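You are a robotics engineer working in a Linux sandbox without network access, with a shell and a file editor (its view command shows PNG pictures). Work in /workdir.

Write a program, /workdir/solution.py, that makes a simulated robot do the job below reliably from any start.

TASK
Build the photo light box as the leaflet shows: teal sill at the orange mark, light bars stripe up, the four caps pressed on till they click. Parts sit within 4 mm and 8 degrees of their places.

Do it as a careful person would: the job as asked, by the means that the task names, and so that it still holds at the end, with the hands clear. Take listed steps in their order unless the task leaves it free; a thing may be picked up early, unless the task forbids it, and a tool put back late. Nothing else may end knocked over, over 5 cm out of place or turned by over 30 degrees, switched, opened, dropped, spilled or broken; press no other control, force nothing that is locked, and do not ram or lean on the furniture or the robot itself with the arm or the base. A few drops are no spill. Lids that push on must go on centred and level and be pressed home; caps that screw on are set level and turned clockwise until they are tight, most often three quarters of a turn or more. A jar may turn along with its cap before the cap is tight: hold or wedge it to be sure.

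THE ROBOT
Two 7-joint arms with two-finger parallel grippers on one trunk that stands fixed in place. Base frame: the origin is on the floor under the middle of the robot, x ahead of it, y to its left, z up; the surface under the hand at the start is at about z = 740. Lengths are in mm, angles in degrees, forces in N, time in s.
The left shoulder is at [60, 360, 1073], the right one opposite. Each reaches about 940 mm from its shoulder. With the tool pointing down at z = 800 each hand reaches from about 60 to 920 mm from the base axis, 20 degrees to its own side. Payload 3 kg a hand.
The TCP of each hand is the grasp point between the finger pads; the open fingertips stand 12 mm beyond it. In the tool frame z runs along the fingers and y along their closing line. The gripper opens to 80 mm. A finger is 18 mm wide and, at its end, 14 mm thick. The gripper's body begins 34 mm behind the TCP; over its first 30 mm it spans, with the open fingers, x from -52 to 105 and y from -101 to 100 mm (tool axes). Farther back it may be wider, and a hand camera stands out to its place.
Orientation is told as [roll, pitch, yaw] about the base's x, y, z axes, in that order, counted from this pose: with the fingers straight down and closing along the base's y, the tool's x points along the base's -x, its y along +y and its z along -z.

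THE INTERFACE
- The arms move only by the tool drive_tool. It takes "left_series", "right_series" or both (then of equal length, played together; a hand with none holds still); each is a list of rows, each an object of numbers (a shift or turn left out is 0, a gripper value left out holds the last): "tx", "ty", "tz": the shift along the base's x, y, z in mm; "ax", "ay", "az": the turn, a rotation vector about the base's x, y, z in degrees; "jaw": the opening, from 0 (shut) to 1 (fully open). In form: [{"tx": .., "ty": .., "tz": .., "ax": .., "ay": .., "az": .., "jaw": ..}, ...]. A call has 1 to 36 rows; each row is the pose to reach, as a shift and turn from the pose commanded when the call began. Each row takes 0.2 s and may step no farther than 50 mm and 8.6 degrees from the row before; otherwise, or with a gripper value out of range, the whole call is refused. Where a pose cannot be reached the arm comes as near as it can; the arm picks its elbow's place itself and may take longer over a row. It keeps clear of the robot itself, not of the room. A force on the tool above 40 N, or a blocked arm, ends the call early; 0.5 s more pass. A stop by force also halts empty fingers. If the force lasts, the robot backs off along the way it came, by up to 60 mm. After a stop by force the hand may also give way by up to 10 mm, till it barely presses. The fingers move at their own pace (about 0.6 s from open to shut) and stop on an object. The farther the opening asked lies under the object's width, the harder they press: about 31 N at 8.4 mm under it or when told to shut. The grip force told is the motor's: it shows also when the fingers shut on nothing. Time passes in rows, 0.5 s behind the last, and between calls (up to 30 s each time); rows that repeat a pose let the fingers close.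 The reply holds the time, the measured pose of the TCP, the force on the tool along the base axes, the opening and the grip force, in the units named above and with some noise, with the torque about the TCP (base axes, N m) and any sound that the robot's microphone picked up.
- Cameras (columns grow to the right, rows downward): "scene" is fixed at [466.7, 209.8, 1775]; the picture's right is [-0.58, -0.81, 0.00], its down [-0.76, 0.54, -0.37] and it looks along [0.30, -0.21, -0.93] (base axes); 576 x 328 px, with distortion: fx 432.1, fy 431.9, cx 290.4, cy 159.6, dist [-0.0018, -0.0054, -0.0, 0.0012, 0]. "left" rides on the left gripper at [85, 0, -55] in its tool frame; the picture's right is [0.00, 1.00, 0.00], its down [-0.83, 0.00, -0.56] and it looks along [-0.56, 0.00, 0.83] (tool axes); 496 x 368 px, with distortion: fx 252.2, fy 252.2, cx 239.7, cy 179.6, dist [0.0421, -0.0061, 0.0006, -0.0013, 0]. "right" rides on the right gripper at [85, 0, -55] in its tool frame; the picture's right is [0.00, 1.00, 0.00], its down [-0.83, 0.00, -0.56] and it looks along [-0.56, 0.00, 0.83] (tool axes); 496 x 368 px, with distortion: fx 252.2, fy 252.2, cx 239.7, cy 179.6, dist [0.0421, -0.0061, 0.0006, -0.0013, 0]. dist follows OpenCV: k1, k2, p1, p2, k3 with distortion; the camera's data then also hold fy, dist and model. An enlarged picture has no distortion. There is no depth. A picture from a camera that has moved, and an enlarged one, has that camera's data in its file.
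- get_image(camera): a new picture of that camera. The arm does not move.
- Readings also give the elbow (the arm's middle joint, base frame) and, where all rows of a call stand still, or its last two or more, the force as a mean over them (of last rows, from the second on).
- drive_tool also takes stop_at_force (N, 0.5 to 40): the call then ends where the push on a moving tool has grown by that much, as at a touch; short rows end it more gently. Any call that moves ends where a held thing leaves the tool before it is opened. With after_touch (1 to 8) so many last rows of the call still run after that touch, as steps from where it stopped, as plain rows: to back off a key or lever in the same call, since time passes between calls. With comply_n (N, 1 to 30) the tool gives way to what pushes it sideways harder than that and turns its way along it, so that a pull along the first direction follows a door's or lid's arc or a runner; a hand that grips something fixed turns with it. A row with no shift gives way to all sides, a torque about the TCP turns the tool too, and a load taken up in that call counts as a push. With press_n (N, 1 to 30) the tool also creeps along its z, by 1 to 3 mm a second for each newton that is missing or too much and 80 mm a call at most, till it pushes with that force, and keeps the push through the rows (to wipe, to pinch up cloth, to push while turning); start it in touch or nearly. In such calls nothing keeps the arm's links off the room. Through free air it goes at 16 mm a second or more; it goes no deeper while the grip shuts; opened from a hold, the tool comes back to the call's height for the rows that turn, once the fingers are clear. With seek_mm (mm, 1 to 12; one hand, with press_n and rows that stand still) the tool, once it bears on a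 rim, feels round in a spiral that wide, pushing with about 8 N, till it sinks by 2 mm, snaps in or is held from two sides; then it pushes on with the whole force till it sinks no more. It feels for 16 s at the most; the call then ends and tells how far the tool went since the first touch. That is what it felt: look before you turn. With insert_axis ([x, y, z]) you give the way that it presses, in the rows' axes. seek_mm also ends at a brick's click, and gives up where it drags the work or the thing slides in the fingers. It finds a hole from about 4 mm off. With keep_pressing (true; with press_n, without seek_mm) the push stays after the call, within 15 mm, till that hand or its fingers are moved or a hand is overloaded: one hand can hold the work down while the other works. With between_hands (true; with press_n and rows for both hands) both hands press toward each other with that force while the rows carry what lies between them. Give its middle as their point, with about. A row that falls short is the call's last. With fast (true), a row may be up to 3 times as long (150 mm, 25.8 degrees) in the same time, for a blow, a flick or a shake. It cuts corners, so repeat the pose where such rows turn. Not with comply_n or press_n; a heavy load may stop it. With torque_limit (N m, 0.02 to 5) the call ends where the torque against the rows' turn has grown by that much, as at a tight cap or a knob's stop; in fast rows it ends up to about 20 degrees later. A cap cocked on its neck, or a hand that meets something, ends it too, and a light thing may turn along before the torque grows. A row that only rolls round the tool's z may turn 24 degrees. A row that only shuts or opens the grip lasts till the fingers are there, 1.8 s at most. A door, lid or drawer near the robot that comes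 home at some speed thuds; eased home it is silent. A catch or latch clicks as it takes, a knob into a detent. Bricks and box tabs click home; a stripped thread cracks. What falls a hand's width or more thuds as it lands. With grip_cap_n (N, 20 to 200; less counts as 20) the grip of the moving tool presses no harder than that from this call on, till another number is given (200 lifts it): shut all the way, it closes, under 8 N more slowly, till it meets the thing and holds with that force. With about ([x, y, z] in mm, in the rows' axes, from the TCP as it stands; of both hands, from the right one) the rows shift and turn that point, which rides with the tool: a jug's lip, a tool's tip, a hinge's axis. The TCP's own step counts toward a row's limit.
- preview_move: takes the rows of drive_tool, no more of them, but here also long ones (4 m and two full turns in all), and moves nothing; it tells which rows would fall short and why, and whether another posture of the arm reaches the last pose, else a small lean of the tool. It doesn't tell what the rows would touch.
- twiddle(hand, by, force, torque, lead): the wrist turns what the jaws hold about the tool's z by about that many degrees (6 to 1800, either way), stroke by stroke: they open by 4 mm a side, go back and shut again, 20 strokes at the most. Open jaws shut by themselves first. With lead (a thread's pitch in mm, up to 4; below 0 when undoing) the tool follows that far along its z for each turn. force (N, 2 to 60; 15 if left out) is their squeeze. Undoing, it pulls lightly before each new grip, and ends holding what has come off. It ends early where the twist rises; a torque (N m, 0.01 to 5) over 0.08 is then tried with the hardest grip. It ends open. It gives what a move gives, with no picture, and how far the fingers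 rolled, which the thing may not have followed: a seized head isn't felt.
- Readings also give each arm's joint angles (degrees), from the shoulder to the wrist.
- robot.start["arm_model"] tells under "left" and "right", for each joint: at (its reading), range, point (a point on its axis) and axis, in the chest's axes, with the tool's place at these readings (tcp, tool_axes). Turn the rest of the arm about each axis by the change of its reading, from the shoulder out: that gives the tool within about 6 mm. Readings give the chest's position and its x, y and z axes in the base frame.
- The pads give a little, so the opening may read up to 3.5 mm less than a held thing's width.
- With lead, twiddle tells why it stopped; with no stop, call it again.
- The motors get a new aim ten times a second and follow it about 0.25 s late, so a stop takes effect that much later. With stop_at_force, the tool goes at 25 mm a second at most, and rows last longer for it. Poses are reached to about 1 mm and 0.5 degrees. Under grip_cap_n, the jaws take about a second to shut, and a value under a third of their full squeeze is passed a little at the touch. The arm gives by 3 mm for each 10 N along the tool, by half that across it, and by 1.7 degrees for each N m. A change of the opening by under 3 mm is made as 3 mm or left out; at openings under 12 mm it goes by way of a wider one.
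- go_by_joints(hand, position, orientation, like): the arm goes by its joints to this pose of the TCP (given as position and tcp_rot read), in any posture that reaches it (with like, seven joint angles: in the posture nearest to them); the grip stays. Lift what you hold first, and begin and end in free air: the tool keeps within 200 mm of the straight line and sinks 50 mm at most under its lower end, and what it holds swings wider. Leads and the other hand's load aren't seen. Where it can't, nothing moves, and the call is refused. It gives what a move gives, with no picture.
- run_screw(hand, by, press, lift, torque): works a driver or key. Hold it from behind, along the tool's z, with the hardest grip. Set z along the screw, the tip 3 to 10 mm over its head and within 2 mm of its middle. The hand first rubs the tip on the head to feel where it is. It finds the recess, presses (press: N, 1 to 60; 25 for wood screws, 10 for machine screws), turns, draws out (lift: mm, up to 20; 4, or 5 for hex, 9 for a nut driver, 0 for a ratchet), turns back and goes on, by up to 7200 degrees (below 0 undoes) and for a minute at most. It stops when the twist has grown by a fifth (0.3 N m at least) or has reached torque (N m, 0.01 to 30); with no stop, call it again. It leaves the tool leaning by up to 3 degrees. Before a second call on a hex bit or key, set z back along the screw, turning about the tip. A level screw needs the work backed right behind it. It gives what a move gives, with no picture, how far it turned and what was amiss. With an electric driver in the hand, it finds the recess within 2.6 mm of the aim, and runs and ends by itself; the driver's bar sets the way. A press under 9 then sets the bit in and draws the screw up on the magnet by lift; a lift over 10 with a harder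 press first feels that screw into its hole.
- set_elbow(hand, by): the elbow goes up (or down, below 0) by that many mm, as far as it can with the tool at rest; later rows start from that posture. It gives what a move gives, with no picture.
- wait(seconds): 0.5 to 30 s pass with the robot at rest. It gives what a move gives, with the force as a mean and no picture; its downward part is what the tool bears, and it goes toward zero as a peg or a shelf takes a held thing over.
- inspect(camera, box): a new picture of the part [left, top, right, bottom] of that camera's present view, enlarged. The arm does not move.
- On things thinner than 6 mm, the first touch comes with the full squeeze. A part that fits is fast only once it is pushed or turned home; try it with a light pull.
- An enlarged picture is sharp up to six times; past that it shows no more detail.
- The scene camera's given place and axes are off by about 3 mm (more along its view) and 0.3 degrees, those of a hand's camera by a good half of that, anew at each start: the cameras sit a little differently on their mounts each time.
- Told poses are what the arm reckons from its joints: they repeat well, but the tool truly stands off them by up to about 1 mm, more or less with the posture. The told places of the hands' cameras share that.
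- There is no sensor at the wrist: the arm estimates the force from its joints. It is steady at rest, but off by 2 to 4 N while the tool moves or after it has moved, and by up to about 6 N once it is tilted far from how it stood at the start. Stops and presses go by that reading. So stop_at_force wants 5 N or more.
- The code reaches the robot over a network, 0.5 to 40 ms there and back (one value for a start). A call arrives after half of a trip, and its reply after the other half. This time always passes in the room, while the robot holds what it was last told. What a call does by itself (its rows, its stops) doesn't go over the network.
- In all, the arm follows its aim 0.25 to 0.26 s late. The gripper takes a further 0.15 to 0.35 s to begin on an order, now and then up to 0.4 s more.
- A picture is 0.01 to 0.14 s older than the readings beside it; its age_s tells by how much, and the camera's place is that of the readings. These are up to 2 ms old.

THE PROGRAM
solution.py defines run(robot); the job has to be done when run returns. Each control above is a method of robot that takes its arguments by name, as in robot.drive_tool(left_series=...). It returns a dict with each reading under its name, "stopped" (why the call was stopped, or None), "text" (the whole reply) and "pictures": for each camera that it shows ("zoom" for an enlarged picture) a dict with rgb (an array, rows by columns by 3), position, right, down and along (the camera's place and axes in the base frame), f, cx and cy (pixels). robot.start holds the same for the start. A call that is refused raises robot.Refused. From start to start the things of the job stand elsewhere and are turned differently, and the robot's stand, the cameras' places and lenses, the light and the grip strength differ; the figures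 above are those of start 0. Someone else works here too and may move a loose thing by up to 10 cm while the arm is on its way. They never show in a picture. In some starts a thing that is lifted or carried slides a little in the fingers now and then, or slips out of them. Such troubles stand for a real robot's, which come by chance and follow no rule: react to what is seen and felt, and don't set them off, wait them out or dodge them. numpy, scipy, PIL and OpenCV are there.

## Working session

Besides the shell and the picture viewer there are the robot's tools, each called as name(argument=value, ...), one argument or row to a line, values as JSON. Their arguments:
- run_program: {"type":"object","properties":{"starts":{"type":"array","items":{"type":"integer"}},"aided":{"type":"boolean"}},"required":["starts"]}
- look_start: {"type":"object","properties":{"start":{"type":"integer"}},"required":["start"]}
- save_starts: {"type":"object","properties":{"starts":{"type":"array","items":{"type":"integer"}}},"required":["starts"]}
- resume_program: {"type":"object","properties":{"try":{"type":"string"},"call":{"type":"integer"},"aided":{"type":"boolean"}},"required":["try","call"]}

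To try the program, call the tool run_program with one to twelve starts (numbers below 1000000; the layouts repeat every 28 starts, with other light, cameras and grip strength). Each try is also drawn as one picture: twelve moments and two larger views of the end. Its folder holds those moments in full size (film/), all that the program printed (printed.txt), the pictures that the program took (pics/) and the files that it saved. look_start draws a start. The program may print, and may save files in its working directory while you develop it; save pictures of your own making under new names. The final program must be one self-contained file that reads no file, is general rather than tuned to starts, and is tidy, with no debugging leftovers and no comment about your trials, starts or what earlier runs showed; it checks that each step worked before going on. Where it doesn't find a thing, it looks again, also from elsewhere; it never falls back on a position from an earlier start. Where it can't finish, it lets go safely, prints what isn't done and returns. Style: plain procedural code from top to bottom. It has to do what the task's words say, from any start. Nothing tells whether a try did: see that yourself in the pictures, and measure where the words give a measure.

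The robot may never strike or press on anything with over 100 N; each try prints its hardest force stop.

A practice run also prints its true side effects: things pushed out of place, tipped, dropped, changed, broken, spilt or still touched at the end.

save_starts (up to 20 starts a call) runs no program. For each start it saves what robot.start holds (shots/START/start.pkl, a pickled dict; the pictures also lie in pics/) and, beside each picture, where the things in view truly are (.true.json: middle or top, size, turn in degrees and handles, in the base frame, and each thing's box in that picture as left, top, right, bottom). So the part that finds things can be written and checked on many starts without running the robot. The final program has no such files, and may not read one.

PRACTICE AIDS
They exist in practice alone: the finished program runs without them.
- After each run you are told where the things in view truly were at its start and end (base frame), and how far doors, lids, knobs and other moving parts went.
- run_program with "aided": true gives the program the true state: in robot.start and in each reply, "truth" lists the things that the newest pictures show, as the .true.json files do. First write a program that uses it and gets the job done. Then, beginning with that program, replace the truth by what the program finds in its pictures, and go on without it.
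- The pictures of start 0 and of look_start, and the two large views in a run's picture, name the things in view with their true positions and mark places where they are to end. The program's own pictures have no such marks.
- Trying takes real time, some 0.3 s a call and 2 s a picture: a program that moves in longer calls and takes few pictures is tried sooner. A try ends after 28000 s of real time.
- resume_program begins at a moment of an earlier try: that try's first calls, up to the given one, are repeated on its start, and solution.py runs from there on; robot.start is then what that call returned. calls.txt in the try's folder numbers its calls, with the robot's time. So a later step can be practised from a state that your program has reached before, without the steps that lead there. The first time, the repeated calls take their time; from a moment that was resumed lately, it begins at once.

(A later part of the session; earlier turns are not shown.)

```bash
cd /workdir && cat src/a_geom.py src/d_arm.py
```

```text
from itertools import product
from types import SimpleNamespace

import cv2
import numpy as np
from scipy.optimize import least_squares
from scipy.spatial.transform import Rotation

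# ---------------------------------------------------------------- poses and solids
# A pose is a 4 x 4 matrix. A solid is (pose of its middle, half sizes, whether it is round).

UP = np.array([0.0, 0.0, 1.0])


def pose(place=(0, 0, 0), turn=(0, 0, 0)):
    T = np.eye(4)
    T[:3, :3] = cv2.Rodrigues(np.radians(np.array(turn, float)))[0]
    T[:3, 3] = place
    return T


def flat(place, yaw=0.0):
    return pose(place, (0, 0, yaw))


def spun(yaw):
    return flat((0, 0, 0), yaw)


def raised(T, height, way=UP):
    T = np.array(T)
    T[..., :3, 3] += height * way
    return T


def inv(T):
    return np.linalg.inv(T)


def put(T, points):
    return np.asarray(points, float) @ T[:3, :3].T + T[:3, 3]


def turn_of(T):
    return Rotation.from_matrix(T[:3, :3]).as_rotvec(degrees=True)


def yaw_of(T):
    return np.degrees(np.arctan2(T[1, 0], T[0, 0]))


def tilt_of(T):
    return np.degrees(np.arccos(np.clip(T[2, 2], -1, 1)))


def norm(v):
    return np.linalg.norm(v, axis=-1)


def unit(v):
    return v / np.maximum(norm(v), 1e-9)[..., None]


def dot(a, b):
    return (a * b).sum(-1, keepdims=True)


def wrap(angle):
    return (angle + 180) % 360 - 180


def block(x, y, z):
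    """A box from its three ranges; a single number stands for a range about zero."""
    ends = np.array([(-r, r) if np.isscalar(r) else sorted(r) for r in (x, y, z)], float)
    return pose(ends.mean(1)), (ends[:, 1] - ends[:, 0]) / 2, False


def drum(radius, z):
    return block(radius, radius, z)[:2] + (True,)


def moved(T, solids):
    return [(T @ at, half, is_round) for at, half, is_round in solids]


def gaps(poses, halves, solids):
    """For each set of boxes (poses: sets x boxes x 4 x 4), its least gap to the solids, up to 30 mm."""
    least = np.full(len(poses), 30.0)
    if not solids:
        return least
    others, sizes = np.array([s[0] for s in solids]), np.array([s[1] for s in solids])
    extent = np.einsum("pbij,bj->pbi", np.abs(poses[..., :3, :3]), halves)[:, :, None]
    extent = extent + np.einsum("sij,sj->si", np.abs(others[:, :3, :3]), sizes)
    apart = poses[:, :, None, :3, 3] - others[:, :3, 3]
    p, b, s = np.nonzero((np.abs(apart) - extent).max(-1) < 30)
    mine, theirs = poses[p, b, :3, :3].transpose(0, 2, 1), others[s, :3, :3].transpose(0, 2, 1)
    axes = np.concatenate([mine, theirs, np.cross(mine[:, :, None], theirs[:, None]).reshape(-1, 9, 3)], 1)
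    axes = axes / np.maximum(norm(axes), 1e-3)[..., None]
    gap = np.abs(axes @ apart[p, b, s][..., None]) - np.abs(axes @ mine.transpose(0, 2, 1)) @ halves[b][..., None]
    gap -= np.abs(axes @ theirs.transpose(0, 2, 1)) @ sizes[s][..., None]
    np.minimum.at(least, p, gap[..., 0].max(1, initial=-99))
    return least


def hidden(eye, points, solids, grow):
    """Which of the points lie behind one of the solids, grown by that much."""
    out = np.zeros(len(points), bool)
    for at, half, is_round in solids:
        start = (eye - at[:3, 3]) @ at[:3, :3]
        way = (points - eye) @ at[:3, :3] + 1e-9
        ends = np.stack([(-half - grow - start) / way, (half + grow - start) / way])
        enter, leave = ends.min(0).max(1), ends.max(0).min(1)
        if is_round:
            a, b = (way[:, :2] ** 2).sum(1), way[:, :2] @ start[:2]
            root = np.sqrt(np.maximum(b * b - a * (start[:2] @ start[:2] - (half[0] + grow) ** 2), 0))
            enter, leave = np.maximum(enter, (-b - root) / a), np.minimum(leave, (-b + root) / a)
        out |= np.maximum(enter, 0) < np.minimum(leave, 1)
    return out


# ---------------------------------------------------------------- the arms

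HANDS = ("left", "right")
SIDE = dict(left=1, right=-1)
DOWN = pose(turn=(0, 180, 0))           # the tool pointing down, its camera on the -x side
PAD = 3.2                               # the middle of the pads lies so far beyond the TCP
PAD_TIP = 8.8                           # and the fingertips so far beyond that
STRETCH_LIMIT = 712.0                   # from shoulder to wrist
TWIST_LIMIT = 158.0                     # the last joint, from the middle of its range
PALM = [block(23, 103, (-34, -60)), block(32, 103, (-60, -104)), block((-53, -30), 16, (-44, -84)),
        (pose((94, 0, -67), (0, -34, 0)), np.array([13.0, 14, 13]), False),
        (pose((56, 0, -84), (0, -22, 0)), np.array([32.0, 7, 6]), False),
        block(45, 45, (-104, -255)), block(28, 92, (-104, -160))]

S = SimpleNamespace()                   # what is known of the robot and the things in this run


class Trouble(Exception):
    """A step did not work out."""


class Stuck(Trouble):
    """A part lies where no hand can take it."""


def act(name, **arguments):
    try:
        reply = getattr(S.robot, name)(**arguments)
    except S.robot.Refused as refusal:
        raise Trouble(f"{name} was refused: {refusal}") from None
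    if "left_position" in reply:
        S.now = reply
    S.heard += [text for text in reply["text"].splitlines() if text.startswith("heard")]
    return reply


def tool(hand):
    T = pose(S.now[hand + "_position"])
    T[:3, :3] = Rotation.from_euler("xyz", S.now[hand + "_tcp_rot"], degrees=True).as_matrix()
    return T @ DOWN


def opening(hand):
    return S.now[hand + "_grip_width"]


def other_hand(hand):
    return HANDS[hand == "left"]


def thickness(part, in_hand):
    """How thick the part is between the pads."""
    half = KINDS[part.kind].solids[0][1]
    return 2 * half[np.abs(in_hand[1, :3]).argmax()] if part.kind in SLABS + BEAMS else KINDS[part.kind].width


def holding(hand, in_hand=None):
    return opening(hand) > max(thickness(S.held, S.held.in_hand if in_hand is None else in_hand) - 4, 1)


def finger_solids(width):
    return [solid for s in SIGNS for solid in (
        block(9.5, (s * (width / 2 - 1), s * (width / 2 + 14.5)), (-6, 12)),
        block(11, (s * (width / 2 + 5), s * (width / 2 + 21)), (-6, -16)),
        block(11, (s * (width / 2 + 8), s * (width / 2 + 27)), (-16, -34)))]


def posture(hand, tools):
    """For tool poses, with the elbow up: the arm's stretch, the last joint's twist, the wrist and the forearm."""
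    z = tools[:, :3, 2]
    hub = tools[:, :3, 3] - 207 * z - S.shoulder[hand]
    forearm = unit(hub)
    for _ in range(3):
        outward = unit(forearm - dot(forearm, z) * z)
        wrist = hub - 88 * outward
        span, way = norm(wrist), unit(wrist)
        dip = np.arccos(np.clip((393 ** 2 + span ** 2 - 327 ** 2) / (786 * span), -1, 1))[:, None] + 0.21
        forearm = np.cos(dip) * way + np.sin(dip) * unit(way[:, 2:] * way - UP)
    x = tools[:, :3, 0]
    twist = np.degrees(np.arctan2(dot(np.cross(outward, x), z), -dot(outward, x)))[:, 0]
    return span, wrap(twist + 45 * SIDE[hand]), wrist + S.shoulder[hand], way


def arm_boxes(hand, tools, solids):
    """The boxes of the solids that ride on the tool, and of the wrist and forearm, at these tool poses.

    The straighter the wrist is, the farther it may swing out to either side.
    """
    _, _, wrist, way = posture(hand, tools)
    link = np.tile(np.eye(4), (len(tools), 1, 1))
    along = unit(way - 0.2 * UP)
    across = unit(np.cross(UP, along))
    link[:, :3] = np.stack([along, across, np.cross(along, across), wrist - 90 * along], -1)
    swing = across * np.clip(110 * (dot(way, tools[:, :3, 2]) - 0.3), 0, 50)
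    links = np.stack([raised(link, s, swing) for s in SIGNS], 1)
    poses = np.concatenate([tools[:, None] @ np.array([s[0] for s in solids]), links], 1)
    return poses, np.array([s[1] for s in solids] + [(155, 75, 58)] * 2)


def part_solids(leave_out=()):
    return [solid for part in S.parts if not (part.lost or any(part is other for other in (S.held, *leave_out)))
            for solid in moved(part.at, KINDS[part.kind].solids)]


def carried(hand):
    return moved(S.held.in_hand, KINDS[S.held.kind].solids) if S.held and hand == S.busy else []


def clearance(hand, tools, width, load=(), leave_out=()):
    """How far the arm and its load stay from everything else at each of these tool poses."""
    other = other_hand(hand)
    poses, halves = arm_boxes(other, (parking(other) if other == S.busy else tool(other))[None], PALM)
    room = S.furniture + part_solids(leave_out) + [(at, half + 15, False) for at, half in zip(poses[0], halves)]
    return gaps(*arm_boxes(hand, np.array(tools), PALM + finger_solids(width) + list(load)), room)


def in_reach(hand, tools, spare=0.0):
    span, twist, _, _ = posture(hand, np.array(tools))
    return (span < STRETCH_LIMIT - spare) & (np.abs(twist) < TWIST_LIMIT - spare)


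def drawn_in(hand, T):
    """The pose, shifted toward the shoulder as far as it takes to be well in reach."""
    inward = pose(4 * unit((S.shoulder[hand] - T[:3, 3]) * (1, 1, 0)))
    while posture(hand, T[None])[0][0] > STRETCH_LIMIT - 8:
        T = inward @ T
    return T


def coordinates(T):
    """Place, tilt and spin of a tool pose."""
    axis = np.cross(-UP, T[:3, 2])
    tilt = unit(axis) * np.degrees(np.arctan2(norm(axis), -T[2, 2]))
    return np.r_[T[:3, 3], tilt[:2], yaw_of(pose(turn=-tilt) @ T @ DOWN)]


def between(start, end, step, eased=False, laps=0):
    """Tool poses from start to end, at most step mm apart, spinning the short way round and so many laps more."""
    a, b = coordinates(start), coordinates(end)
    b[5] = a[5] + wrap(b[5] - a[5]) + 360 * laps
    rows = max(norm(b[:3] - a[:3]) / step, (norm(b[3:5] - a[3:5]) + abs(b[5] - a[5])) / min(8, step), 0.5)
    count = int(np.ceil(rows * 1.3 if eased else rows))
    t = np.arange(1, count + 1) / count
    t = np.r_[t - 0.045 * np.sin(2 * np.pi * t), 1] if eased else t
    return [pose(c[:3], (c[3], c[4], 0)) @ spun(c[5]) @ DOWN for c in a + t[:, None] * (b - a)]


def through(start, stops, step, eased=False, laps=0):
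    """Tool poses from start by way of the stops; the laps are made before the last leg."""
    poses = [start]
    for index, stop in enumerate(stops):
        poses += between(poses[-1], stop, step, eased, laps * (index == max(len(stops) - 2, 0)))
    return poses[1:]


def series(hand, start, poses):
    """The rows that take the hand from start through the poses; their turns run on past a half turn."""
    rows, last = [], np.zeros(3)
    for T in poses:
        turn = turn_of(T @ inv(start))
        last = turn - 360 * unit(turn) * (norm(turn - last) > 180)
        rows.append(dict(zip(("tx", "ty", "tz", "ax", "ay", "az"), np.r_[(T - start)[:3, 3], last].tolist())))
    return {hand + "_series": rows}


def drive(hand, poses, **options):
    """Takes the tool through the poses; tells why it stopped early, if it did."""
    start = tool(hand)
    for first in range(0, len(poses), 36):
        reply = act("drive_tool", **series(hand, start, poses[first:first + 36]), **options)
        if S.held and not holding(S.busy):
            raise Trouble(f"the {S.held.kind} slipped out of the fingers")
        if reply["stopped"]:
            return reply["stopped"]
        start = poses[first:first + 36][-1]
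    return None


def shift(hand, by, step, **options):
    start = tool(hand)
    return drive(hand, between(start, pose(by) @ start, step), **options)


def rest():
    act("wait", seconds=0.5)


def set_opening(hand, width):
    act("drive_tool", **{hand + "_series": [dict(jaw=float(np.clip(width / 80, 0, 1)))] * 2})


def follow(hand, stops, step, laps=0):
    """Moves through free air by way of these poses."""
    stopped = drive(hand, through(tool(hand), stops, step, True, laps))
    if stopped:
        raise Trouble(f"the {hand} arm was stopped: {stopped}")
    if norm(tool(hand)[:3, 3] - stops[-1][:3, 3]) > 12 or norm(turn_of(inv(stops[-1]) @ tool(hand))) > 4:
        raise Trouble(f"the {hand} arm fell short")


def detours(hand, start, goal):
    """The stops of ways to the goal: straight, over ever greater heights, and these again after a step aside."""
    yield [goal]
    for first in [[]] + [[pose(put(spun(way), (25, 0, 0))) @ start] for way in range(0, 360, 45)]:
        for height in np.arange(max(start[2, 3], goal[2, 3]), 1200, 30):
            yield first + [drawn_in(hand, raised(T, height - T[2, 3])) for T in (*(first or [start]), goal)] + [goal]


def route(hand, goal, laps):
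    """The stops by way of which the hand gets to the goal with room to spare, if there are such."""
    start, width, load = tool(hand), opening(hand), carried(hand)
    ends = clearance(hand, [start, goal], width, load)
    best, least = None, -12
    for stops in detours(hand, start, goal):
        if least >= (-3 if len(stops) == 4 else 0):
            break
        poses = np.array(through(start, stops, 12, False, laps))
        wanted = np.full(len(poses), 22.0)
        for end, gap in zip((start, goal), ends):
            aside = norm(poses[:, :2, 3] - end[:2, 3]) + 2 * norm(poses[:, :3, 0] - end[:3, 0]) * 50
            wanted = np.minimum(wanted, gap - 1.5 + 0.25 * aside)
        spare = (clearance(hand, poses, width, load) - wanted).min()
        spare = min(spare, STRETCH_LIMIT + 4 - posture(hand, poses)[0].max())
        if spare > least:
            best, least = stops, spare
    return best


def shortfall(hand, stops, laps):
    """In how many rows the arm would fall short on that way, as the robot tells."""
    poses = through(tool(hand), stops, 40, False, laps)
    rows = series(hand, tool(hand), poses[::-(len(poses) // 36 + 1)][::-1])
    return len(act("preview_move", **rows)["text"].partition("fall short: row")[2].partition("(")[0].split())


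def laps_to(hand, goal):
    """The two ways round to the goal. First is the one that suits the last joint; with a straight wrist, the short."""
    ends = np.array([tool(hand), goal])
    _, twist, _, way = posture(hand, ends)
    spins = np.degrees(np.arctan2(way[:, 1], way[:, 0])) + twist
    short = wrap(coordinates(goal)[5] - coordinates(ends[0])[5])
    laps = round((spins[1] - spins[0] - short) / 360) if dot(way, ends[:, :3, 2]).max() < 0.5 else 0
    return laps, 0 if laps else -np.sign(short)


def go_to(hand, goal, step=42):
    """Takes the tool to the goal by a free way, best by one that the arm can keep to throughout."""
    best, least = None, np.inf
    for laps in laps_to(hand, goal):
        stops = least and route(hand, goal, laps)
        short = shortfall(hand, stops, laps) if stops else np.inf
        if short < least:
            best, least = (stops, step, laps), short
    if not best:
        raise Trouble(f"the {hand} hand has no free way")
    follow(hand, *best)


def parking(hand):
    return flat(S.shoulder[hand], 15 * SIDE[hand]) @ pose((590, 0, 0)) @ DOWN


def twisted(hand):
    return abs(S.now[hand + "_joint angles"][2]) > 25


def park(hand):
    """Takes a hand out of the way, and sets its arm upright again."""
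    go_to(hand, parking(hand))
    if twisted(hand):
        act("go_by_joints", hand=hand, position=[float(v) for v in parking(hand)[:3, 3]],
            orientation=[0, 0, 15 * SIDE[hand]], like=[-15, 12, 0, 105, 0, 62, 0])
    if hand == S.busy:
        S.busy = None


def travel(hand, goal):
    if S.busy == other_hand(hand):
        park(S.busy)
    S.busy = hand
    go_to(hand, goal, 30 if S.held else 42)


def align(hand, goal, points, tolerance):
    """Creeps up on a tool pose till these points of the tool are level with their places to the tolerance."""
    for attempt in range(10):
        now = tool(hand)
        error = put(goal, points) - put(now, points)
        turn = turn_of(goal @ inv(now))
        level = norm(error[:, :2]).max() < tolerance * (1 + attempt / 8)
        if level and abs(error[:, 2].mean()) < 1 and norm(turn) < 0.7:
            return
        middle = put(now, points).mean(0)
        turn = turn * (1 if norm(turn) > 0.45 else UP * (len(points) > 1))
        step = pose(middle + error.mean(0), turn) @ pose(-middle) @ now
        if drive(hand, between(now, step, 10) + [step]):
            raise Trouble(f"the {hand} arm was stopped while lining up")
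```

```bash
cd /workdir && cat src/e_lost.py; cat dev/map.py; cat dev/hooks.py dev/force.py dev/x9.py dev/x13.py dev/x8.py dev/x7.py; ls runs | grep 055; ls runs/055_start252 runs/055_start253 | head -60
```

```text
# ---------------------------------------------------------------- finding a part again, however it lies

LOOK_ALIKE = [("diffuser", "roof", "base"), ("backdrop", "bar", "plinth"),
              ("post",) + SLABS + BEAMS, ("slate", "base", "roof") + PANELS]
OVER = pose(turn=(180, 0, 0))
# Parts that are known by a patch on one face: the patch's colour and its shape.
MARKS = dict(plinth=[("plinth", drum(24, (21.9, 22)))],
             bar=[("bar", block(40, 3, (9.9, 10))), ("diffuser", block(58, 6, (0, 0.1))),
                  ("slate", block(80, (10.9, 11), (1, 9)))])


def region_of(view, solid):
    region = np.zeros(view["image"].shape[:2], np.uint8)
    cv2.fillConvexPoly(region, cv2.convexHull(project(view, corners([solid], 2)).round().astype(np.int32)), 1)
    return region > 0


def evidence(view, part, colour):
    """For each pixel, how much it speaks for the part. A post is known by its streaks, any other by a colour."""
    if colour in view:
        return view[colour]
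    scale = view["f"] / (view["eye"][2, 3] - TABLE)
    if part.kind == "post":
        gx, gy = (slope.mean(2) for slope in slopes(view, 0.7))
        signs = np.dstack([gx * gx - gy * gy, 2 * gx * gy]) / (gx * gx + gy * gy + 25 ** 2)[..., None]
    else:
        signs = 2 * colour_mask(view, colour).astype(np.float32) - 1
        spot = put(inv(S.bench), on_plane(view, np.indices(signs.shape[::-1]).T, TABLE))[:, 0].reshape(signs.shape)
        signs[(spot < S.front - 70) | (spot > S.back + 60)] = 0
    alike = next((names for names in LOOK_ALIKE if colour in names[:3]), ()) + (part.kind, "post")
    for other in S.parts:
        for solid in moved(other.at, KINDS[other.kind].solids) if not other.lost else ():
            region = region_of(view, solid)
            if other.kind in alike:
                signs[region] = 0
            elif part.kind != "post":
                signs[region] = np.maximum(signs[region], -0.15)
    for solid in moved(view["tool"], finger_solids(view["opening"])):
        signs[region_of(view, solid)] = 0
    signs[[0, -1]] = signs[:, [0, -1]] = 0
    view[colour] = cv2.GaussianBlur(signs, (0, 0), (2.0 if part.kind == "post" else 1.0) * scale)
    return view[colour]


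def skin(solid, count):
    """Points spread evenly over a solid about its middle, and their normals."""
    _, half, is_round = solid
    spots = 2 * ((np.arange(count)[:, None] * (0.8192, 0.6710, 0.5497) + 0.37) % 1) - 1
    axis = np.searchsorted(np.cumsum(1 / half) / (1 / half).sum(), (np.arange(count) + 0.5) / count)
    normals = np.eye(3)[axis] * np.sign(spots)
    spots = np.where(normals != 0, normals, spots)
    if is_round:
        spots[:, :2] = unit(spots[:, :2]) * np.abs(spots[:, :2]).max(1, keepdims=True)
        normals[axis < 2] = spots[axis < 2] * (1, 1, 0)
    return spots * half, normals


def agreement(view, signs, name, mark, poses):
    """From -1 to 1, how well the evidence agrees with a solid of the part at each of these poses of its middle."""
    middles, turns = poses[:, :3, 3], poses[:, :3, :3]
    ray = unit(view["eye"][:3, 3] - middles)
    if name == "post":
        axis = middles[:, None] + np.linspace(-58, 58, 10)[:, None] * turns[:, None, :, 2]
        side = np.cross(ray, turns[:, :, 2])
        x, y = unit(np.diff(project(view, axis[:, [0, -1]]), axis=1)).transpose(2, 0, 1)
        streaks = [dot(sample(signs, project(view, axis + offset * unit(side)[:, None])),
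                       np.dstack([y * y - x * x, -2 * x * y])).mean((1, 2)) for offset in (-8, -3, 3, 8)]
        return (np.min(streaks, 0) + np.mean(streaks, 0) / 3) * np.minimum(4 * norm(side), 1)
    points, normals = skin(mark, 150)
    offset = (mark[0] - KINDS[name].solids[0][0])[:3, 3]
    facing = np.maximum(ray[:, None] @ turns @ normals.T, 0)[:, 0] * (normals @ offset >= 0)
    seen = sample(signs, project(view, middles[:, None] + (points + offset) @ turns.transpose(0, 2, 1)))
    return (facing * seen).sum(1) / np.sqrt(facing.sum(1) * 75 + 1)


def rough_poses(part, views, near, radius, colour, mark):
    """Some poses, within a radius of a point, at which the part explains the pictures well."""
    random = np.random.default_rng(0)
    at, half, is_round = KINDS[part.kind].solids[0]
    signs = [evidence(view, part, colour) for view in views]
    room, found, many = S.furniture[:-1] + part_solids([part]), [], 12000
    tries = np.tile(np.eye(4), (many, 1, 1))
    tilts = np.radians(random.choice([0, 0, 0, 0, 20, 45, 70, 80, 90, 90, 90], many))
    tries[:, :3, :3] = Rotation.from_euler("ZXZ", np.c_[random.uniform(0, 7, many), tilts,
                                                        random.integers(0, 4, many) * np.pi / 2]).as_matrix()
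    tries = tries @ OVER if mark[0][2, 3] < at[2, 3] else tries
    heights = TABLE + np.abs(tries[:, 2, :3]) @ half + random.exponential(22, many)
    for k, view in enumerate(views):
        odds = norm(signs[k]) ** 2 if part.kind == "post" else np.maximum(signs[k], 0)
        pixels = np.c_[np.nonzero(odds + 1)[::-1]]
        within = norm(on_plane(view, pixels, heights.mean()) - near) < 2 * radius + 200
        odds = (odds.ravel().astype(float) + 1e-6) * within
        picks = pixels[random.choice(len(odds), len(heights[k::len(views)]), p=odds / odds.sum())]
        tries[k::len(views), :3, 3] = on_plane(view, picks, heights[k::len(views), None])

    def shape(poses):
        return poses[:, :3, :3] * half @ poses[:, :3, :3].transpose(0, 2, 1)

    def merit(poses):
        score = np.mean([agreement(view, s, part.kind, mark, poses) for view, s in zip(views, signs)], 0)
        score -= 0.05 * (norm((poses[:, :3, 3] - near)[:, :2]) / radius) ** 4
        for other in found:
            apart, unlike = norm(poses[:, :3, 3] - other[:3, 3]), norm(norm(shape(poses) - shape(other[None])))
            score -= apart < half.max() if is_round else apart + unlike < half.max() / 2
        best = np.argsort(-score)[:400]
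        gap = gaps(poses[best, None], half[None] * (0.8 if is_round else 1), room)
        return best[np.argsort(0.01 * np.maximum(np.abs(gap) - 4, 0) - score[best])]

    for _ in range(2 if is_round or part.kind in MARKS else 3):
        poses = tries
        for size in 0.78 ** np.arange(14):
            best = merit(poses)[:int(15 + 120 * size)]
            noise = random.normal(size=(1200, 6)) * random.uniform(0.2, 1.3, (1200, 1)) * size
            noise[:len(best)] = 0
            poses = poses[np.resize(best, 1200)]
            poses[:, :3, 3] += noise[:, :3] * (3 + half.max() / 10)
            poses[:, :3, :3] = poses[:, :3, :3] @ Rotation.from_rotvec(noise[:, 3:] * 0.25).as_matrix()
        found.append(poses[0])
    return [T @ inv(at) for T in found]


def ways_to_lie(name, at):
    """Poses that are hard to tell from this one by colour alone."""
    middle, _, is_round = KINDS[name].solids[0]
    centre = at @ middle
    level = pose(centre[:3, 3])
    level[:3, :3] = np.c_[centre[:3, 0], unit(np.cross(UP, centre[:3, 0])), np.zeros(3)]
    level[:3, 2] = np.cross(level[:3, 0], level[:3, 1])
    poses = [centre, centre @ OVER]
    if is_round:
        level = pose(centre[:3, 3])
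        poses += [level, level @ OVER] + [level @ spun(yaw) @ pose(turn=(0, 90, 0)) for yaw in range(0, 360, 45)]
    elif name in BEAMS + ("sill",):
        poses += [level @ pose(turn=(roll, 0, 0)) for roll in range(-90, 270, 30)]
    elif name == "post":
        poses = [T @ pose(z * UP) for T in poses for z in (-12, -4, 4, 12)]
        if abs(centre[2, 2]) > 0.7:
            poses += [pose((*centre[:2, 3], z)) @ middle for z in (FELT - 4, TABLE + DECK)]
        poses = [T @ spun(yaw) for T in poses for yaw in (0, 45)]
    lowest = dict(post=-0.7, bar=-2, cap=-2, plinth=-2).get(name, -0.01)
    return [T @ inv(middle) for T in poses if T[2, 2] > lowest]


def marks_of(name):
    return MARKS.get(name, [(name, KINDS[name].solids[0])])


def telltale(part, views, at):
    """How well that shows which tells this pose from like ones: a post's pin, any other part's colours."""
    if part.kind == "post":
        return fit(views, pin_outline, at, np.full(6, 0.3))[1]
    middle = (at @ KINDS[part.kind].solids[0][0])[None]
    return np.mean([agreement(view, evidence(view, part, colour), part.kind, mark, middle)[0]
                    for view in views for colour, mark in marks_of(part.kind)])


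def best_fit(part, views, guess):
    """The best fit of the part near a guess, in a pose that none of its like takes up; and its merit."""
    kind = KINDS[part.kind]
    middle, half, is_round = kind.solids[0]
    search = np.r_[4, 4, 4, np.minimum(np.degrees(4 / np.sqrt(half @ half - half ** 2)), 20)]
    search[5] *= kind.turns < 24
    fits = [fit(views, kind.outline, T, search, search, middle) for T in ways_to_lie(part.kind, guess)]
    others = S.furniture[:1] + part_solids([other for other in S.parts if other.kind != part.kind])
    room = gaps(np.array([[T @ middle] for T, _ in fits]), half[None] * (0.7 if is_round else 1), others)
    return max(((T, (support + 0.3 * telltale(part, views, T)) * (gap > -4)) for (T, support), gap in zip(fits, room)),
               key=lambda f: f[1])


def looks_at(point, subjects, margin, turns):
    """For each set of points, pictures of it from the sides that these turns of the hand give."""
    views = []
    for turn in turns:
        hand = overlook(point, turn + 10 * (S.attempt % 2))
        views.append([picture(hand, [], points, margin) for points in subjects])
    return list(zip(*views))


def find_again(part):
    """Looks for a lost part, first about its last place, then on the trays and between them."""
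    kind, part.lost = KINDS[part.kind], True
    spots = sorted([tray_middle(name) for name in TRAYS] + [S.base.at[:3, 3]], key=lambda s: norm(s - part.at[:3, 3]))
    found = []
    for near, radius in [(np.r_[part.at[:2, 3], TABLE], 130)] + [(spot, 220) for spot in spots]:
        views, = looks_at(near, [near + ring(radius, 0, 12)[:, :3]], 20, (0, 70, 140))
        guesses = [best_fit(part, views, T)[0] for colour, mark in marks_of(part.kind)
                   for T in rough_poses(part, views, near, radius, colour, mark)]
        if norm(part.origin[:2, 3] - near[:2]) < radius:
            guesses.append(best_fit(part, views, part.origin)[0])
        closer = looks_at(near, [corners(moved(T, kind.solids)) for T in guesses], 15, (140, 70, 0))
        found += [best_fit(part, views, T) for views, T in zip(closer, guesses)]
        at, merit = max(found, key=lambda f: f[1])
        if merit > 0.55:
            break
    if merit < 0.42:
        raise Trouble(f"the {part.kind} was not found")
    part.at, part.lost, part.spread = at, False, np.array([3, 3, 2, 2, 2, 2.0 * (kind.turns < 24)])


def find_base_again():
    """Looks for the base after it has been moved; what stands on it has gone along."""
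    for turn in (0, 45, 90, 135):
        hand = overlook(S.base.at[:3, 3], turn)
        for at in sightings(hand, picture(hand, S.parts), "base")[:1]:
            at = flat((*at[:2, 3], S.base.at[2, 3]), yaw_of(at))
            for part in placed(*KINDS):
                part.at = at @ inv(S.base.at) @ part.at
            S.base.at, S.base.lost = at, False
            return
    raise Trouble("the base was not found")


exec(open('/workdir/dev/grab_test.py').read().split("if __name__")[0])
def draw(f,size=400):
    load_state(f); P=[q for q in S.parts if q.spread[0]==3 and q.place is None]; c=P[-1].at[:2,3] if P else S.base.at[:2,3]
    c=(c+S.base.at[:2,3]*0.3)/1.3; im=np.full((size,size,3),235,np.uint8); k=size/520
    def poly(solid,col,t):
        p=(corners([solid])[:,:2]-c)[:,::-1]*-k+size/2; cv2.polylines(im,[cv2.convexHull((p*16).astype(np.int32))],True,col,t,cv2.LINE_AA,4)
    for s in S.furniture[1:]: poly(s,(90,150,180),1)
    for q in S.parts:
        for s in moved(q.at,KINDS[q.kind].solids): poly(s,(0,0,255) if any(q is p for p in P) else (0,0,0),1)
    for h in HANDS:
        cv2.circle(im,tuple(((S.shoulder[h][:2]-c)[::-1]*-k+size/2).astype(int).tolist()),int(790*k),(0,160,0),1)
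    cv2.putText(im,f[5:-4][-22:]+' '+' '.join(f'{p.kind} {tilt_of(p.at):.0f} z{(p.at@KINDS[p.kind].solids[0][0])[2,3]:.0f}' for p in P),(2,12),0,0.38,(255,0,255),1); return im
ims=[draw(f) for f in sys.argv[1:]]; n=min(4,len(ims)); ims+=[ims[0]*0]*(-len(ims)%n)
cv2.imwrite('/tmp/m.png',np.vstack([np.hstack(ims[i:i+n]) for i in range(0,len(ims),n)]))

# ======== dev hooks
import pickle, time, sys, os, traceback
np.set_printoptions(precision=2, suppress=True, linewidth=200)
DEV=SimpleNamespace(n=0, calls=0, save=1, truth=[])
_fit=fit
NAME=dict(base='light box base',plinth='show plinth',post='grooved post',backdrop='backdrop panel',diffuser='diffuser panel',sill='front sill',rail='side rail',bar='light bar',cap='corner cap',roof='diffuser roof')
CZ=dict(base=22,plinth=11,post=79.5,backdrop=52.5,diffuser=52.5,sill=14,rail=4,bar=5,cap=7,roof=13)
_print=print
def log(*a,**k):
    with open('log.txt','a') as f: _print(*a,file=f,**k)
def print(*a,**k):
    log('PRINT',*a); _print(DEV.calls,*[str(x)[:130] for x in a],**k)
def slim(v): return dict({k:x for k,x in v.items() if isinstance(k,str)},image=v['image'].astype(np.uint8))
def state(): return dict({k:v for k,v in vars(S).items() if k not in('robot','now','lens')},plan=None)
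def draw_fit(views,outline,T):
    ims=[]
    for v in views:
        im=np.clip(v['image'],0,255).astype(np.uint8).copy()
        p=edge_points(v,outline,T)
        if len(p['pixels']):
            o,cl=nearest_edges(p,0.4); ok=cl*np.exp(-0.5*(o/(1.8*max(0.5,0.12*p['scale'])))**2)>0.4
            for u,k in zip(p['pixels'],ok): cv2.circle(im,(int(round(u[0]*16)),int(round(u[1]*16))),14,(0,255,0) if k else (255,0,255),-1,cv2.LINE_AA,4)
        ims.append(im)
    return np.hstack([i[:min(len(j) for j in ims)] for i in ims])[...,::-1]
def fit(views, outline, guess, spread, search=None, pivot=np.eye(4)):
    T,s=_fit(views,outline,guess,spread,search,pivot)
    fr=sys._getframe(1); fr=fr.f_back if fr.f_code.co_name.startswith('<') else fr
    who=fr.f_code.co_name
    if who=='best_fit' or (who=='follow_slide' and s<0.3 and len(fr.f_locals['slides'])>1): return T,s
    DEV.n+=1; c=inv(guess@pivot)@T@pivot
    log(f'  fit{DEV.n} {who} sup {s:.2f} at {T[:3,3]} d {c[:3,3]} {turn_of(c)}')
    if DEV.save:
        cv2.imwrite(f'fit{DEV.n:03d}.jpg',draw_fit(views,outline,T))
        pickle.dump(dict(views=[slim(v) for v in views],guess=guess,spread=spread,search=search,who=who,T=T,held=S.held,piv=pivot,kind=[k for k in KINDS if KINDS[k].outline is outline]),open(f'fit{DEV.n:03d}.pkl','wb')) if DEV.save==2 else None
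    return T,s
_act=act
def act(name, **a):
    DEV.calls+=1; r=_act(name,**a)
    if 'left_position' in r and name not in('inspect','get_image'):
        open('joints.txt','a').write(f"{DEV.calls} {name} "+' '.join(f"{r[h+'_position']} {r[h+'_tcp_rot']} {r[h+'_joint angles']} {r[h+'_force']} {r[h+'_grip_width']}" for h in HANDS if h==S.busy)+'\n')
    if r.get('stopped'): log('  STOP',DEV.calls,r['stopped'].split('; the commanded')[0])
    if 'truth' in r and name in('inspect','get_image'):
        tr=r['truth']; tr=tr['things'] if isinstance(tr,dict) else tr; DEV.truth+=tr
        open('truth.txt','a').write(f"{DEV.calls} fit{DEV.n+1} t{r.get('time')} held {S.held.kind if S.held else None}: "+'; '.join(f"{t['name']} {t['centre']} {t['yaw']} {t['tilt']}" for t in tr)+'\n')
    DEV.text=r['text']
    for l in r['text'].split('\n') if name!='preview_move' else ():
        if any(w in l for w in('sound','click','thud','short','heard')): log('  TEXT',DEV.calls,l)
    return r
def checkpoint(tag):
    d=state(); d['lens']={h:dict(slim(v),image=np.zeros(v['image'].shape,np.uint8)) for h,v in S.lens.items()}
    pickle.dump(d,open(f'state_{DEV.calls}.pkl','wb')); log('== checkpoint',tag,'call',DEV.calls,'t',S.now['time'])
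def restore(robot,path):
    vars(S).update(pickle.load(open(path,'rb'))); S.robot=robot; S.now=robot.start
    DEV.calls=int(path.split('_')[-1][:-4])
    if 'left_position' not in S.now: rest()
_fetch=fetch
def fetch(plan):
    log('PLAN' if plan.place is not None else 'SHIFT',plan.part.kind,plan.hand,round(plan.cost,1),plan.way.lean,plan.way.pads[:3,3],plan.skew,getattr(plan,'fall',0)); _fetch(plan)
_lower=lower
def lower(hand,depth,force):
    r=_lower(hand,depth,force)
    if getattr(DEV,'aim',None) is not None and S.held: log('   lowered',put(inv(DEV.aim)@tool(hand)@S.held.in_hand,KINDS[S.held.kind].tips).ravel(),S.now[hand+'_force'])
    return r
_insert=insert
def insert(plan,aim):
    DEV.aim=aim
    try:
        ok=_insert(plan,aim)
        if not ok: picture(plan.hand,[],put(tool(plan.hand)@plan.part.in_hand,KINDS[plan.part.kind].tips),25); log('   MISS',DEV.calls)
        return ok
    finally: DEV.aim=None
_install=install
def install(name,place):
    _install(name,place); checkpoint(name)
_looks_at=looks_at
def looks_at(*a):
    r=_looks_at(*a); DEV.looks.append((a,[[slim(v) for v in vs] for vs in r])); return r
_find_again=find_again
def find_again(part):
    DEV.looks=[]; DEV.truth=[]; before=pickle.dumps((state(),part)); c=DEV.calls; t=time.time(); checkpoint('lost '+part.kind)
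    try: _find_again(part); m=put(part.at,CZ[part.kind]*UP); tr=min([u for u in DEV.truth if u['name']==NAME[part.kind]],key=lambda u:norm(u['centre']-m),default=None); log('FOUND',part.kind,m,'tilt',round(tilt_of(part.at)),f'{time.time()-t:.0f}s',tr and ('err',m-tr['centre'],tr['tilt'])); checkpoint('found '+part.kind)
    finally: pickle.dump(dict(before=before,looks=DEV.looks,truth=DEV.truth,found=None if part.lost else part.at),open(f'lost_{c}_{part.kind}.pkl','wb'))
job=_run=run
def run(robot):
    try: job(robot)
    except Exception as e:
        log(traceback.format_exc()); _print('CRASH',repr(e))
        act('get_image',camera='scene')
        for h in HANDS: act('get_image',camera=h)
_salvage=salvage
def salvage(plan):
    w=plan.way; T=plan.part.at@grip_of(w)
    log('GRAB',plan.part.kind,plan.hand,f'cost {plan.cost:.0f} skew {w.skew} lean {w.lean} depth {w.depth} rise {w.rise:.0f} upright {w.upright} open {w.opening:.0f} tooltilt {180-tilt_of(T):.0f} edge',(plan.part.at@w.edge)[:3,3],'call',DEV.calls); _salvage(plan)
_stand_up=stand_up
def stand_up(plan):
    _stand_up(plan); log('SALVAGED',DEV.calls)
_hand_over=hand_over
def hand_over(grip):
    log('HANDOVER',S.busy,DEV.calls); _hand_over(grip); log('  handed',opening(S.busy))
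_choose=choose
def choose(parts,place):
    t=time.time()
    try: return _choose(parts,place)
    finally:
        if time.time()-t>5: log(f'  choose took {time.time()-t:.0f}s')

_drag=drag
def drag(plan):
    log('DRAG',plan.part.kind,plan.hand,'by',plan.by,'open',plan.opening,'tooltilt',round(180-tilt_of(plan.tool)),'call',DEV.calls); _drag(plan)
_shortfall=shortfall
def shortfall(hand,stops,laps):
    DEV.text=''; r=_shortfall(hand,stops,laps)
    if r or len(stops)==4: log('  PREVIEW',DEV.calls,hand,len(stops),'laps',laps,'tilts',round(180-tilt_of(tool(hand))),round(180-tilt_of(stops[-1])),DEV.text[:170])
    return r
DEV.arm=None; DEV.rng=None; DEV.times={}; DEV.odds={}; DEV.seed=0; DEV.rows=(2,16)
_act2=act
def act(name,**a):
    key=S.busy and S.busy+'_series'
    if DEV.arm is not None and name=='drive_tool' and S.held and list(a)==[key] and len(a[key])>3 and 'tx' in a[key][0]:
        rows=a[key]; k=DEV.arm
        if k>=len(rows): DEV.arm-=len(rows); return _act2(name,**a)
        DEV.arm=None; rows=rows[:k+2]
        for r in rows[max(k-3,0):]: r['jaw']=min(1,(KINDS[S.held.kind].width+6)/80)
        _act2(name,**{key:rows}); log('FORCED DROP',S.held.kind,k,DEV.calls)
        return _act2(name,**{key:[dict(jaw=0)]*2})
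    return _act2(name,**a)
_seat2=seat
def seat(plan):
    if DEV.rng is None: DEV.rng=np.random.default_rng(int(abs(S.base.at[0,3]*1000))%100000+DEV.seed)
    p=plan.part
    if getattr(p,'dropped',0)<DEV.times.get(p.kind,1) and DEV.rng.random()<DEV.odds.get(p.kind,0):
        p.dropped=getattr(p,'dropped',0)+1; DEV.arm=int(DEV.rng.integers(*DEV.rows))
    try: _seat2(plan)
    finally: DEV.arm=None
DEV.save=1; DEV.odds=dict(plinth=0.6,backdrop=0.5,diffuser=0.4,sill=0.6,rail=0.4,bar=0.4,cap=0.3,roof=0.6); DEV.last='roof'; DEV.rows=(2,20)
STEPS[:]=STEPS[:[n for n,_ in STEPS].index(DEV.last)+1]
def persist(step,*arguments):
    for S.attempt in range(6):
        try:
            if S.attempt: back_off()
            if S.base and S.base.lost: find_base_again()
            return step(*arguments)
        except Stuck:
            log('PRINT stuck',DEV.calls)
            if arguments[0] in LATEST and not getattr(DEV,'late_'+arguments[0],0): setattr(DEV,'late_'+arguments[0],1); raise
            last=Trouble('stuck'); break
        except Trouble as trouble:
            log('PRINT again',DEV.calls,trouble); last=trouble
    log('PRINT GAVE UP',arguments[:1],DEV.calls); checkpoint('gave up')
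    if arguments and arguments[0] in SLABS+('cap','plinth'):
        S.attempt=0; back_off(); retire(); return
    raise last
DEV.odds=dict(post=0.25,backdrop=0.7,diffuser=0.5); DEV.rows=(2,14); STEPS[:]=[s for s in STEPS if s[0] in ('plinth','post','backdrop','diffuser')]+[("rail",[])]
DEV.save=1
def remaining():
    for name,places in STEPS:
        for place in sorted(places,key=lambda place:-norm((S.base.at@place)[:2,3])):
            if not any(norm((p.place-place)[:3,3])<1 for p in placed(name)): yield name,place
def job(robot):
    t=robot.wait(seconds=0.5)['time']; best=None
    for l in open('/workdir/dev/resume.txt').read().strip().split('\n'):
        path,n=l.split(); path='/workdir/runs/'+path
        d=os.path.dirname(path); c=int(path.split('_')[-1][:-4])
        tc=float([x for x in open(d+'/calls.txt') if x.split()[0]==str(c)][0].split()[1])
        if best is None or abs(tc+1-t)<best[0]: best=(abs(tc+1-t),path,int(n),c)
    log('RESUME',best); restore(robot,best[1]); DEV.calls+=1; rest()
    todo=list(remaining())[:best[2]]
    STEPS[:]=[(n,[p for m,p in todo if m==n]) for n,_ in STEPS]
    try: build()
    except Trouble as t: print('GAVE UP',t); log('== gave up',DEV.calls); return
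    park_both(); print('END')
DEV.save=2
055_start252
055_start253
055_start254
055_start255
055_start256
055_start257
055_start258
055_start259
runs/055_start252:
calls.txt
film
film.png
fit001.jpg
fit002.jpg
fit003.jpg
fit004.jpg
fit005.jpg
fit006.jpg
fit007.jpg
fit008.jpg
fit009.jpg
fit010.jpg
fit011.jpg
fit012.jpg
fit013.jpg
fit014.jpg
fit015.jpg
fit016.jpg
fit017.jpg
fit018.jpg
fit019.jpg
fit020.jpg
fit021.jpg
fit022.jpg
fit023.jpg
fit024.jpg
fit025.jpg
fit026.jpg
fit027.jpg
fit028.jpg
fit029.jpg
fit030.jpg
fit031.jpg
fit032.jpg
fit033.jpg
fit034.jpg
fit035.jpg
fit036.jpg
fit037.jpg
fit038.jpg
fit039.jpg
fit040.jpg
fit041.jpg
fit042.jpg
fit043.jpg
fit044.jpg
fit045.jpg
fit046.jpg
fit047.jpg
fit048.jpg
fit049.jpg
fit050.jpg
fit051.jpg
fit052.jpg
fit053.jpg
fit054.jpg
fit055.jpg
fit056.jpg
```

```bash
cd /workdir && ls runs/055_start252/state* runs/055_start253/state*; ls runs/052_start215/state* runs/052_start231/state* 2>/dev/null; grep -n "PRINT\|FORCED\|FOUND\|PLAN\|SHIFT\|DRAG\|checkpoint" runs/055_start252/log.txt | tail -30; grep -n "PRINT\|FORCED\|FOUND\|PLAN\|SHIFT\|DRAG\|checkpoint" runs/055_start253/log.txt | tail -20; cat dev/grab_test.py | head -40; cat dev/bench_plan.py
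```

```text
runs/055_start252/state_121.pkl
runs/055_start252/state_140.pkl
runs/055_start252/state_174.pkl
runs/055_start252/state_196.pkl
runs/055_start252/state_230.pkl
runs/055_start252/state_241.pkl
runs/055_start252/state_275.pkl
runs/055_start252/state_310.pkl
runs/055_start252/state_329.pkl
runs/055_start252/state_360.pkl
runs/055_start252/state_389.pkl
runs/055_start252/state_423.pkl
runs/055_start252/state_457.pkl
runs/055_start253/state_127.pkl
runs/055_start253/state_157.pkl
runs/055_start253/state_194.pkl
runs/055_start253/state_212.pkl
runs/055_start253/state_246.pkl
runs/055_start253/state_284.pkl
runs/055_start253/state_319.pkl
runs/052_start215/state_123.pkl
runs/052_start215/state_154.pkl
runs/052_start215/state_180.pkl
runs/052_start215/state_197.pkl
runs/052_start215/state_231.pkl
runs/052_start215/state_264.pkl
189:PLAN post right 0.4 -10 [  0.   0. 125.] 0 0
197:FORCED DROP post 4 192
198:PRINT again 193 the post slipped out of the fingers
199:== checkpoint lost post call 196 t 280.4
312:FOUND post [ 784.21 -198.62  827.93] tilt 0 154s ('err', array([-0.79, -0.62,  0.93]), 0)
313:== checkpoint found post call 230 t 332.4
314:PLAN post right 3.2 -10 [  0.   0. 125.] 0 0
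317:PRINT again 239 the post is not where it was
318:== checkpoint lost post call 241 t 377.4
431:FOUND post [ 854.78 -198.03  827.45] tilt 0 105s ('err', array([-0.22, -0.03,  0.45]), 0)
432:== checkpoint found post call 275 t 428.5
433:PLAN post right 1.9 -10 [  0.   0. 125.] 0 0
450:== checkpoint post call 310 t 490.9
451:PLAN post right 0.6 -10 [  0.   0. 125.] 0 0
459:FORCED DROP post 7 325
460:PRINT again 326 the post slipped out of the fingers
461:== checkpoint lost post call 329 t 516.3
542:FOUND post [ 770.61 -134.44  819.93] tilt 0 55s ('err', array([-0.39, -0.44,  0.93]), 0)
543:== checkpoint found post call 360 t 559.2
544:PLAN post right 0.1 0 [  0.   0. 125.] 0 0
560:== checkpoint post call 389 t 608.2
561:PLAN post left 1.5 -20 [  0.   0. 125.] 0 0
577:== checkpoint post call 423 t 648.7
579:== checkpoint lost post call 423 t 648.7
700:FOUND post [790.09  22.05 752.6 ] tilt 93 70s ('err', array([ 0.09, -0.95,  0.6 ]), 94)
701:== checkpoint found post call 457 t 707.9
703:PRINT stuck 457
704:PRINT GAVE UP ('post',) 457
705:== checkpoint gave up call 457 t 707.9
706:PRINT Stopped, as stuck. Not yet in place: post, backdrop, diffuser.
61:== checkpoint plinth call 127 t 135.6
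62:PLAN post left 0.1 0 [  0.   0. 125.] 0 0
78:== checkpoint post call 157 t 167.2
79:PLAN post right 0.1 0 [  0.   0. 125.] 0 0
96:== checkpoint post call 194 t 205.8
97:PLAN post right 0.4 -10 [  0.   0. 125.] 0 0
106:FORCED DROP post 12 209
107:PRINT again 210 the post slipped out of the fingers
108:== checkpoint lost post call 212 t 226.9
229:FOUND post [ 837.42 -132.59  749.06] tilt 90 189s ('err', array([ 0.42, -0.59,  0.06]), 90)
230:== checkpoint found post call 246 t 279.5
231:PLAN post left 0.8 -10 [  0.   0. 125.] 0 0
248:== checkpoint post call 284 t 352.4
250:== checkpoint lost post call 284 t 352.4
371:FOUND post [ 837.37 -132.38  748.35] tilt 90 89s ('err', array([ 0.37, -0.38, -0.65]), 90)
372:== checkpoint found post call 319 t 436.2
374:PRINT stuck 319
375:PRINT GAVE UP ('post',) 319
376:== checkpoint gave up call 319 t 436.2
377:PRINT Stopped, as stuck. Not yet in place: post, backdrop, diffuser.
exec(open('/workdir/dev/errs.py').read().split('def truths')[0])
import time
def show(plan):
    if not np.isfinite(plan.cost): return 'none'
    w=plan.way; T=plan.part.at@grip_of(w)
    return f'{plan.action.__name__} {getattr(plan,"skew",0)} {plan.hand} cost {plan.cost:.0f} lean {w.lean} '+(f'skew {w.skew} depth {w.depth} rise {w.rise:.0f} upright {w.upright} open {w.opening:.0f}' if hasattr(w,'depth') else '')+f' tooltilt {180-tilt_of(T):.0f}'
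def load_state(f):
    vars(S).update(pickle.load(open(f,'rb'))); S.now={}; S.busy=None; S.attempt=0
    for h in HANDS:
        T=parking(h); S.now[h+'_position']=T[:3,3]; S.now[h+'_tcp_rot']=[0,0,15*SIDE[h]]; S.now[h+'_grip_width']=80
if __name__=='__main__':
  for f in sys.argv[1:]:
    load_state(f)
    name,places=next((n,p) for n,p in STEPS if len(placed(n))<len(p) and any(q.spread[0]==3 for q in loose(n)))
    part=[q for q in loose(name) if q.spread[0]==3][0]; place=sorted(places,key=lambda place:-norm((S.base.at@place)[:2,3]))[len(placed(name))]
    t=time.time()
    try: r=show(choose([part],place))
    except Trouble as e: r=str(e)
    print(f,name,f'tilt {tilt_of(part.at):.0f}',r,f'{time.time()-t:.0f}s',flush=True)
exec(open('/workdir/dev/grab_test.py').read().split("if __name__")[0])
import re,glob,os
def cases():
    out=[]
    for d in sorted(glob.glob('/workdir/runs/*/log.txt')):
        L=open(d).read().split('\n'); fresh=False
        for i,l in enumerate(L):
            if 'slipped' in l and l.startswith('PRINT'): fresh=True
            if l.startswith('FOUND') and fresh and 'err' in l:
                e=np.array([float(x) for x in re.findall(r'-?\d+\.\d*',l[l.find('array'):l.find('])')])])
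                if norm(e)<5 and L[i+1].startswith('== checkpoint found'):
                    out.append((l.split()[1],os.path.dirname(d)+f'/state_{L[i+1].split()[5]}.pkl')); fresh=False
    return out
def setup(kind,f):
    load_state(f); S.held=None
    if not any(abs(s[1][2]-145)<0.01 for s in S.furniture):
        rims = put(inv(S.bench), corners([solid for name, tray in S.trays.items() for solid in moved(tray, [block(TRAYS[name]["x"], TRAYS[name]["y"], 0)])]))
        for edge, s in zip((rims[:, 1].min(), rims[:, 1].max()), SIGNS):
            S.furniture[1:1] = moved(S.bench, [block((S.front, S.back), (edge + 170 * s, edge + 400 * s), (0, 290))])
    part=[q for q in loose(kind) if q.spread[0]==3][-1]; part.lost=False
    places=[p for p in sorted(dict(STEPS)[kind],key=lambda place:-norm((S.base.at@place)[:2,3])) if not any(norm((q.place-p)[:3,3])<1 for q in placed(kind))]
    return part,places[-1]
def tell(p): return f'drag {p.hand} by {p.by[:2].round()} open {p.opening} tilt {180-tilt_of(p.tool):.0f}' if p.action is drag else show(p)
if __name__=='__main__':
    import os
    for kind,f in cases():
        if sys.argv[1]!='all' and kind not in sys.argv[1].split(','): continue
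        try: part,place=setup(kind,f)
        except Exception as e: print(f[14:],'ERR',repr(e)[:60]); continue
        t=time.time()
        try: r=tell(choose([part],place))
        except Trouble as e: r='STUCK'
        except Exception as e: r='ERR '+repr(e)[:60]
        print(f[14:],kind,f'tilt {tilt_of(part.at):.0f}',(part.at@KINDS[kind].solids[0][0])[:3,3].round(),r,f'{time.time()-t:.0f}s',flush=True)
```

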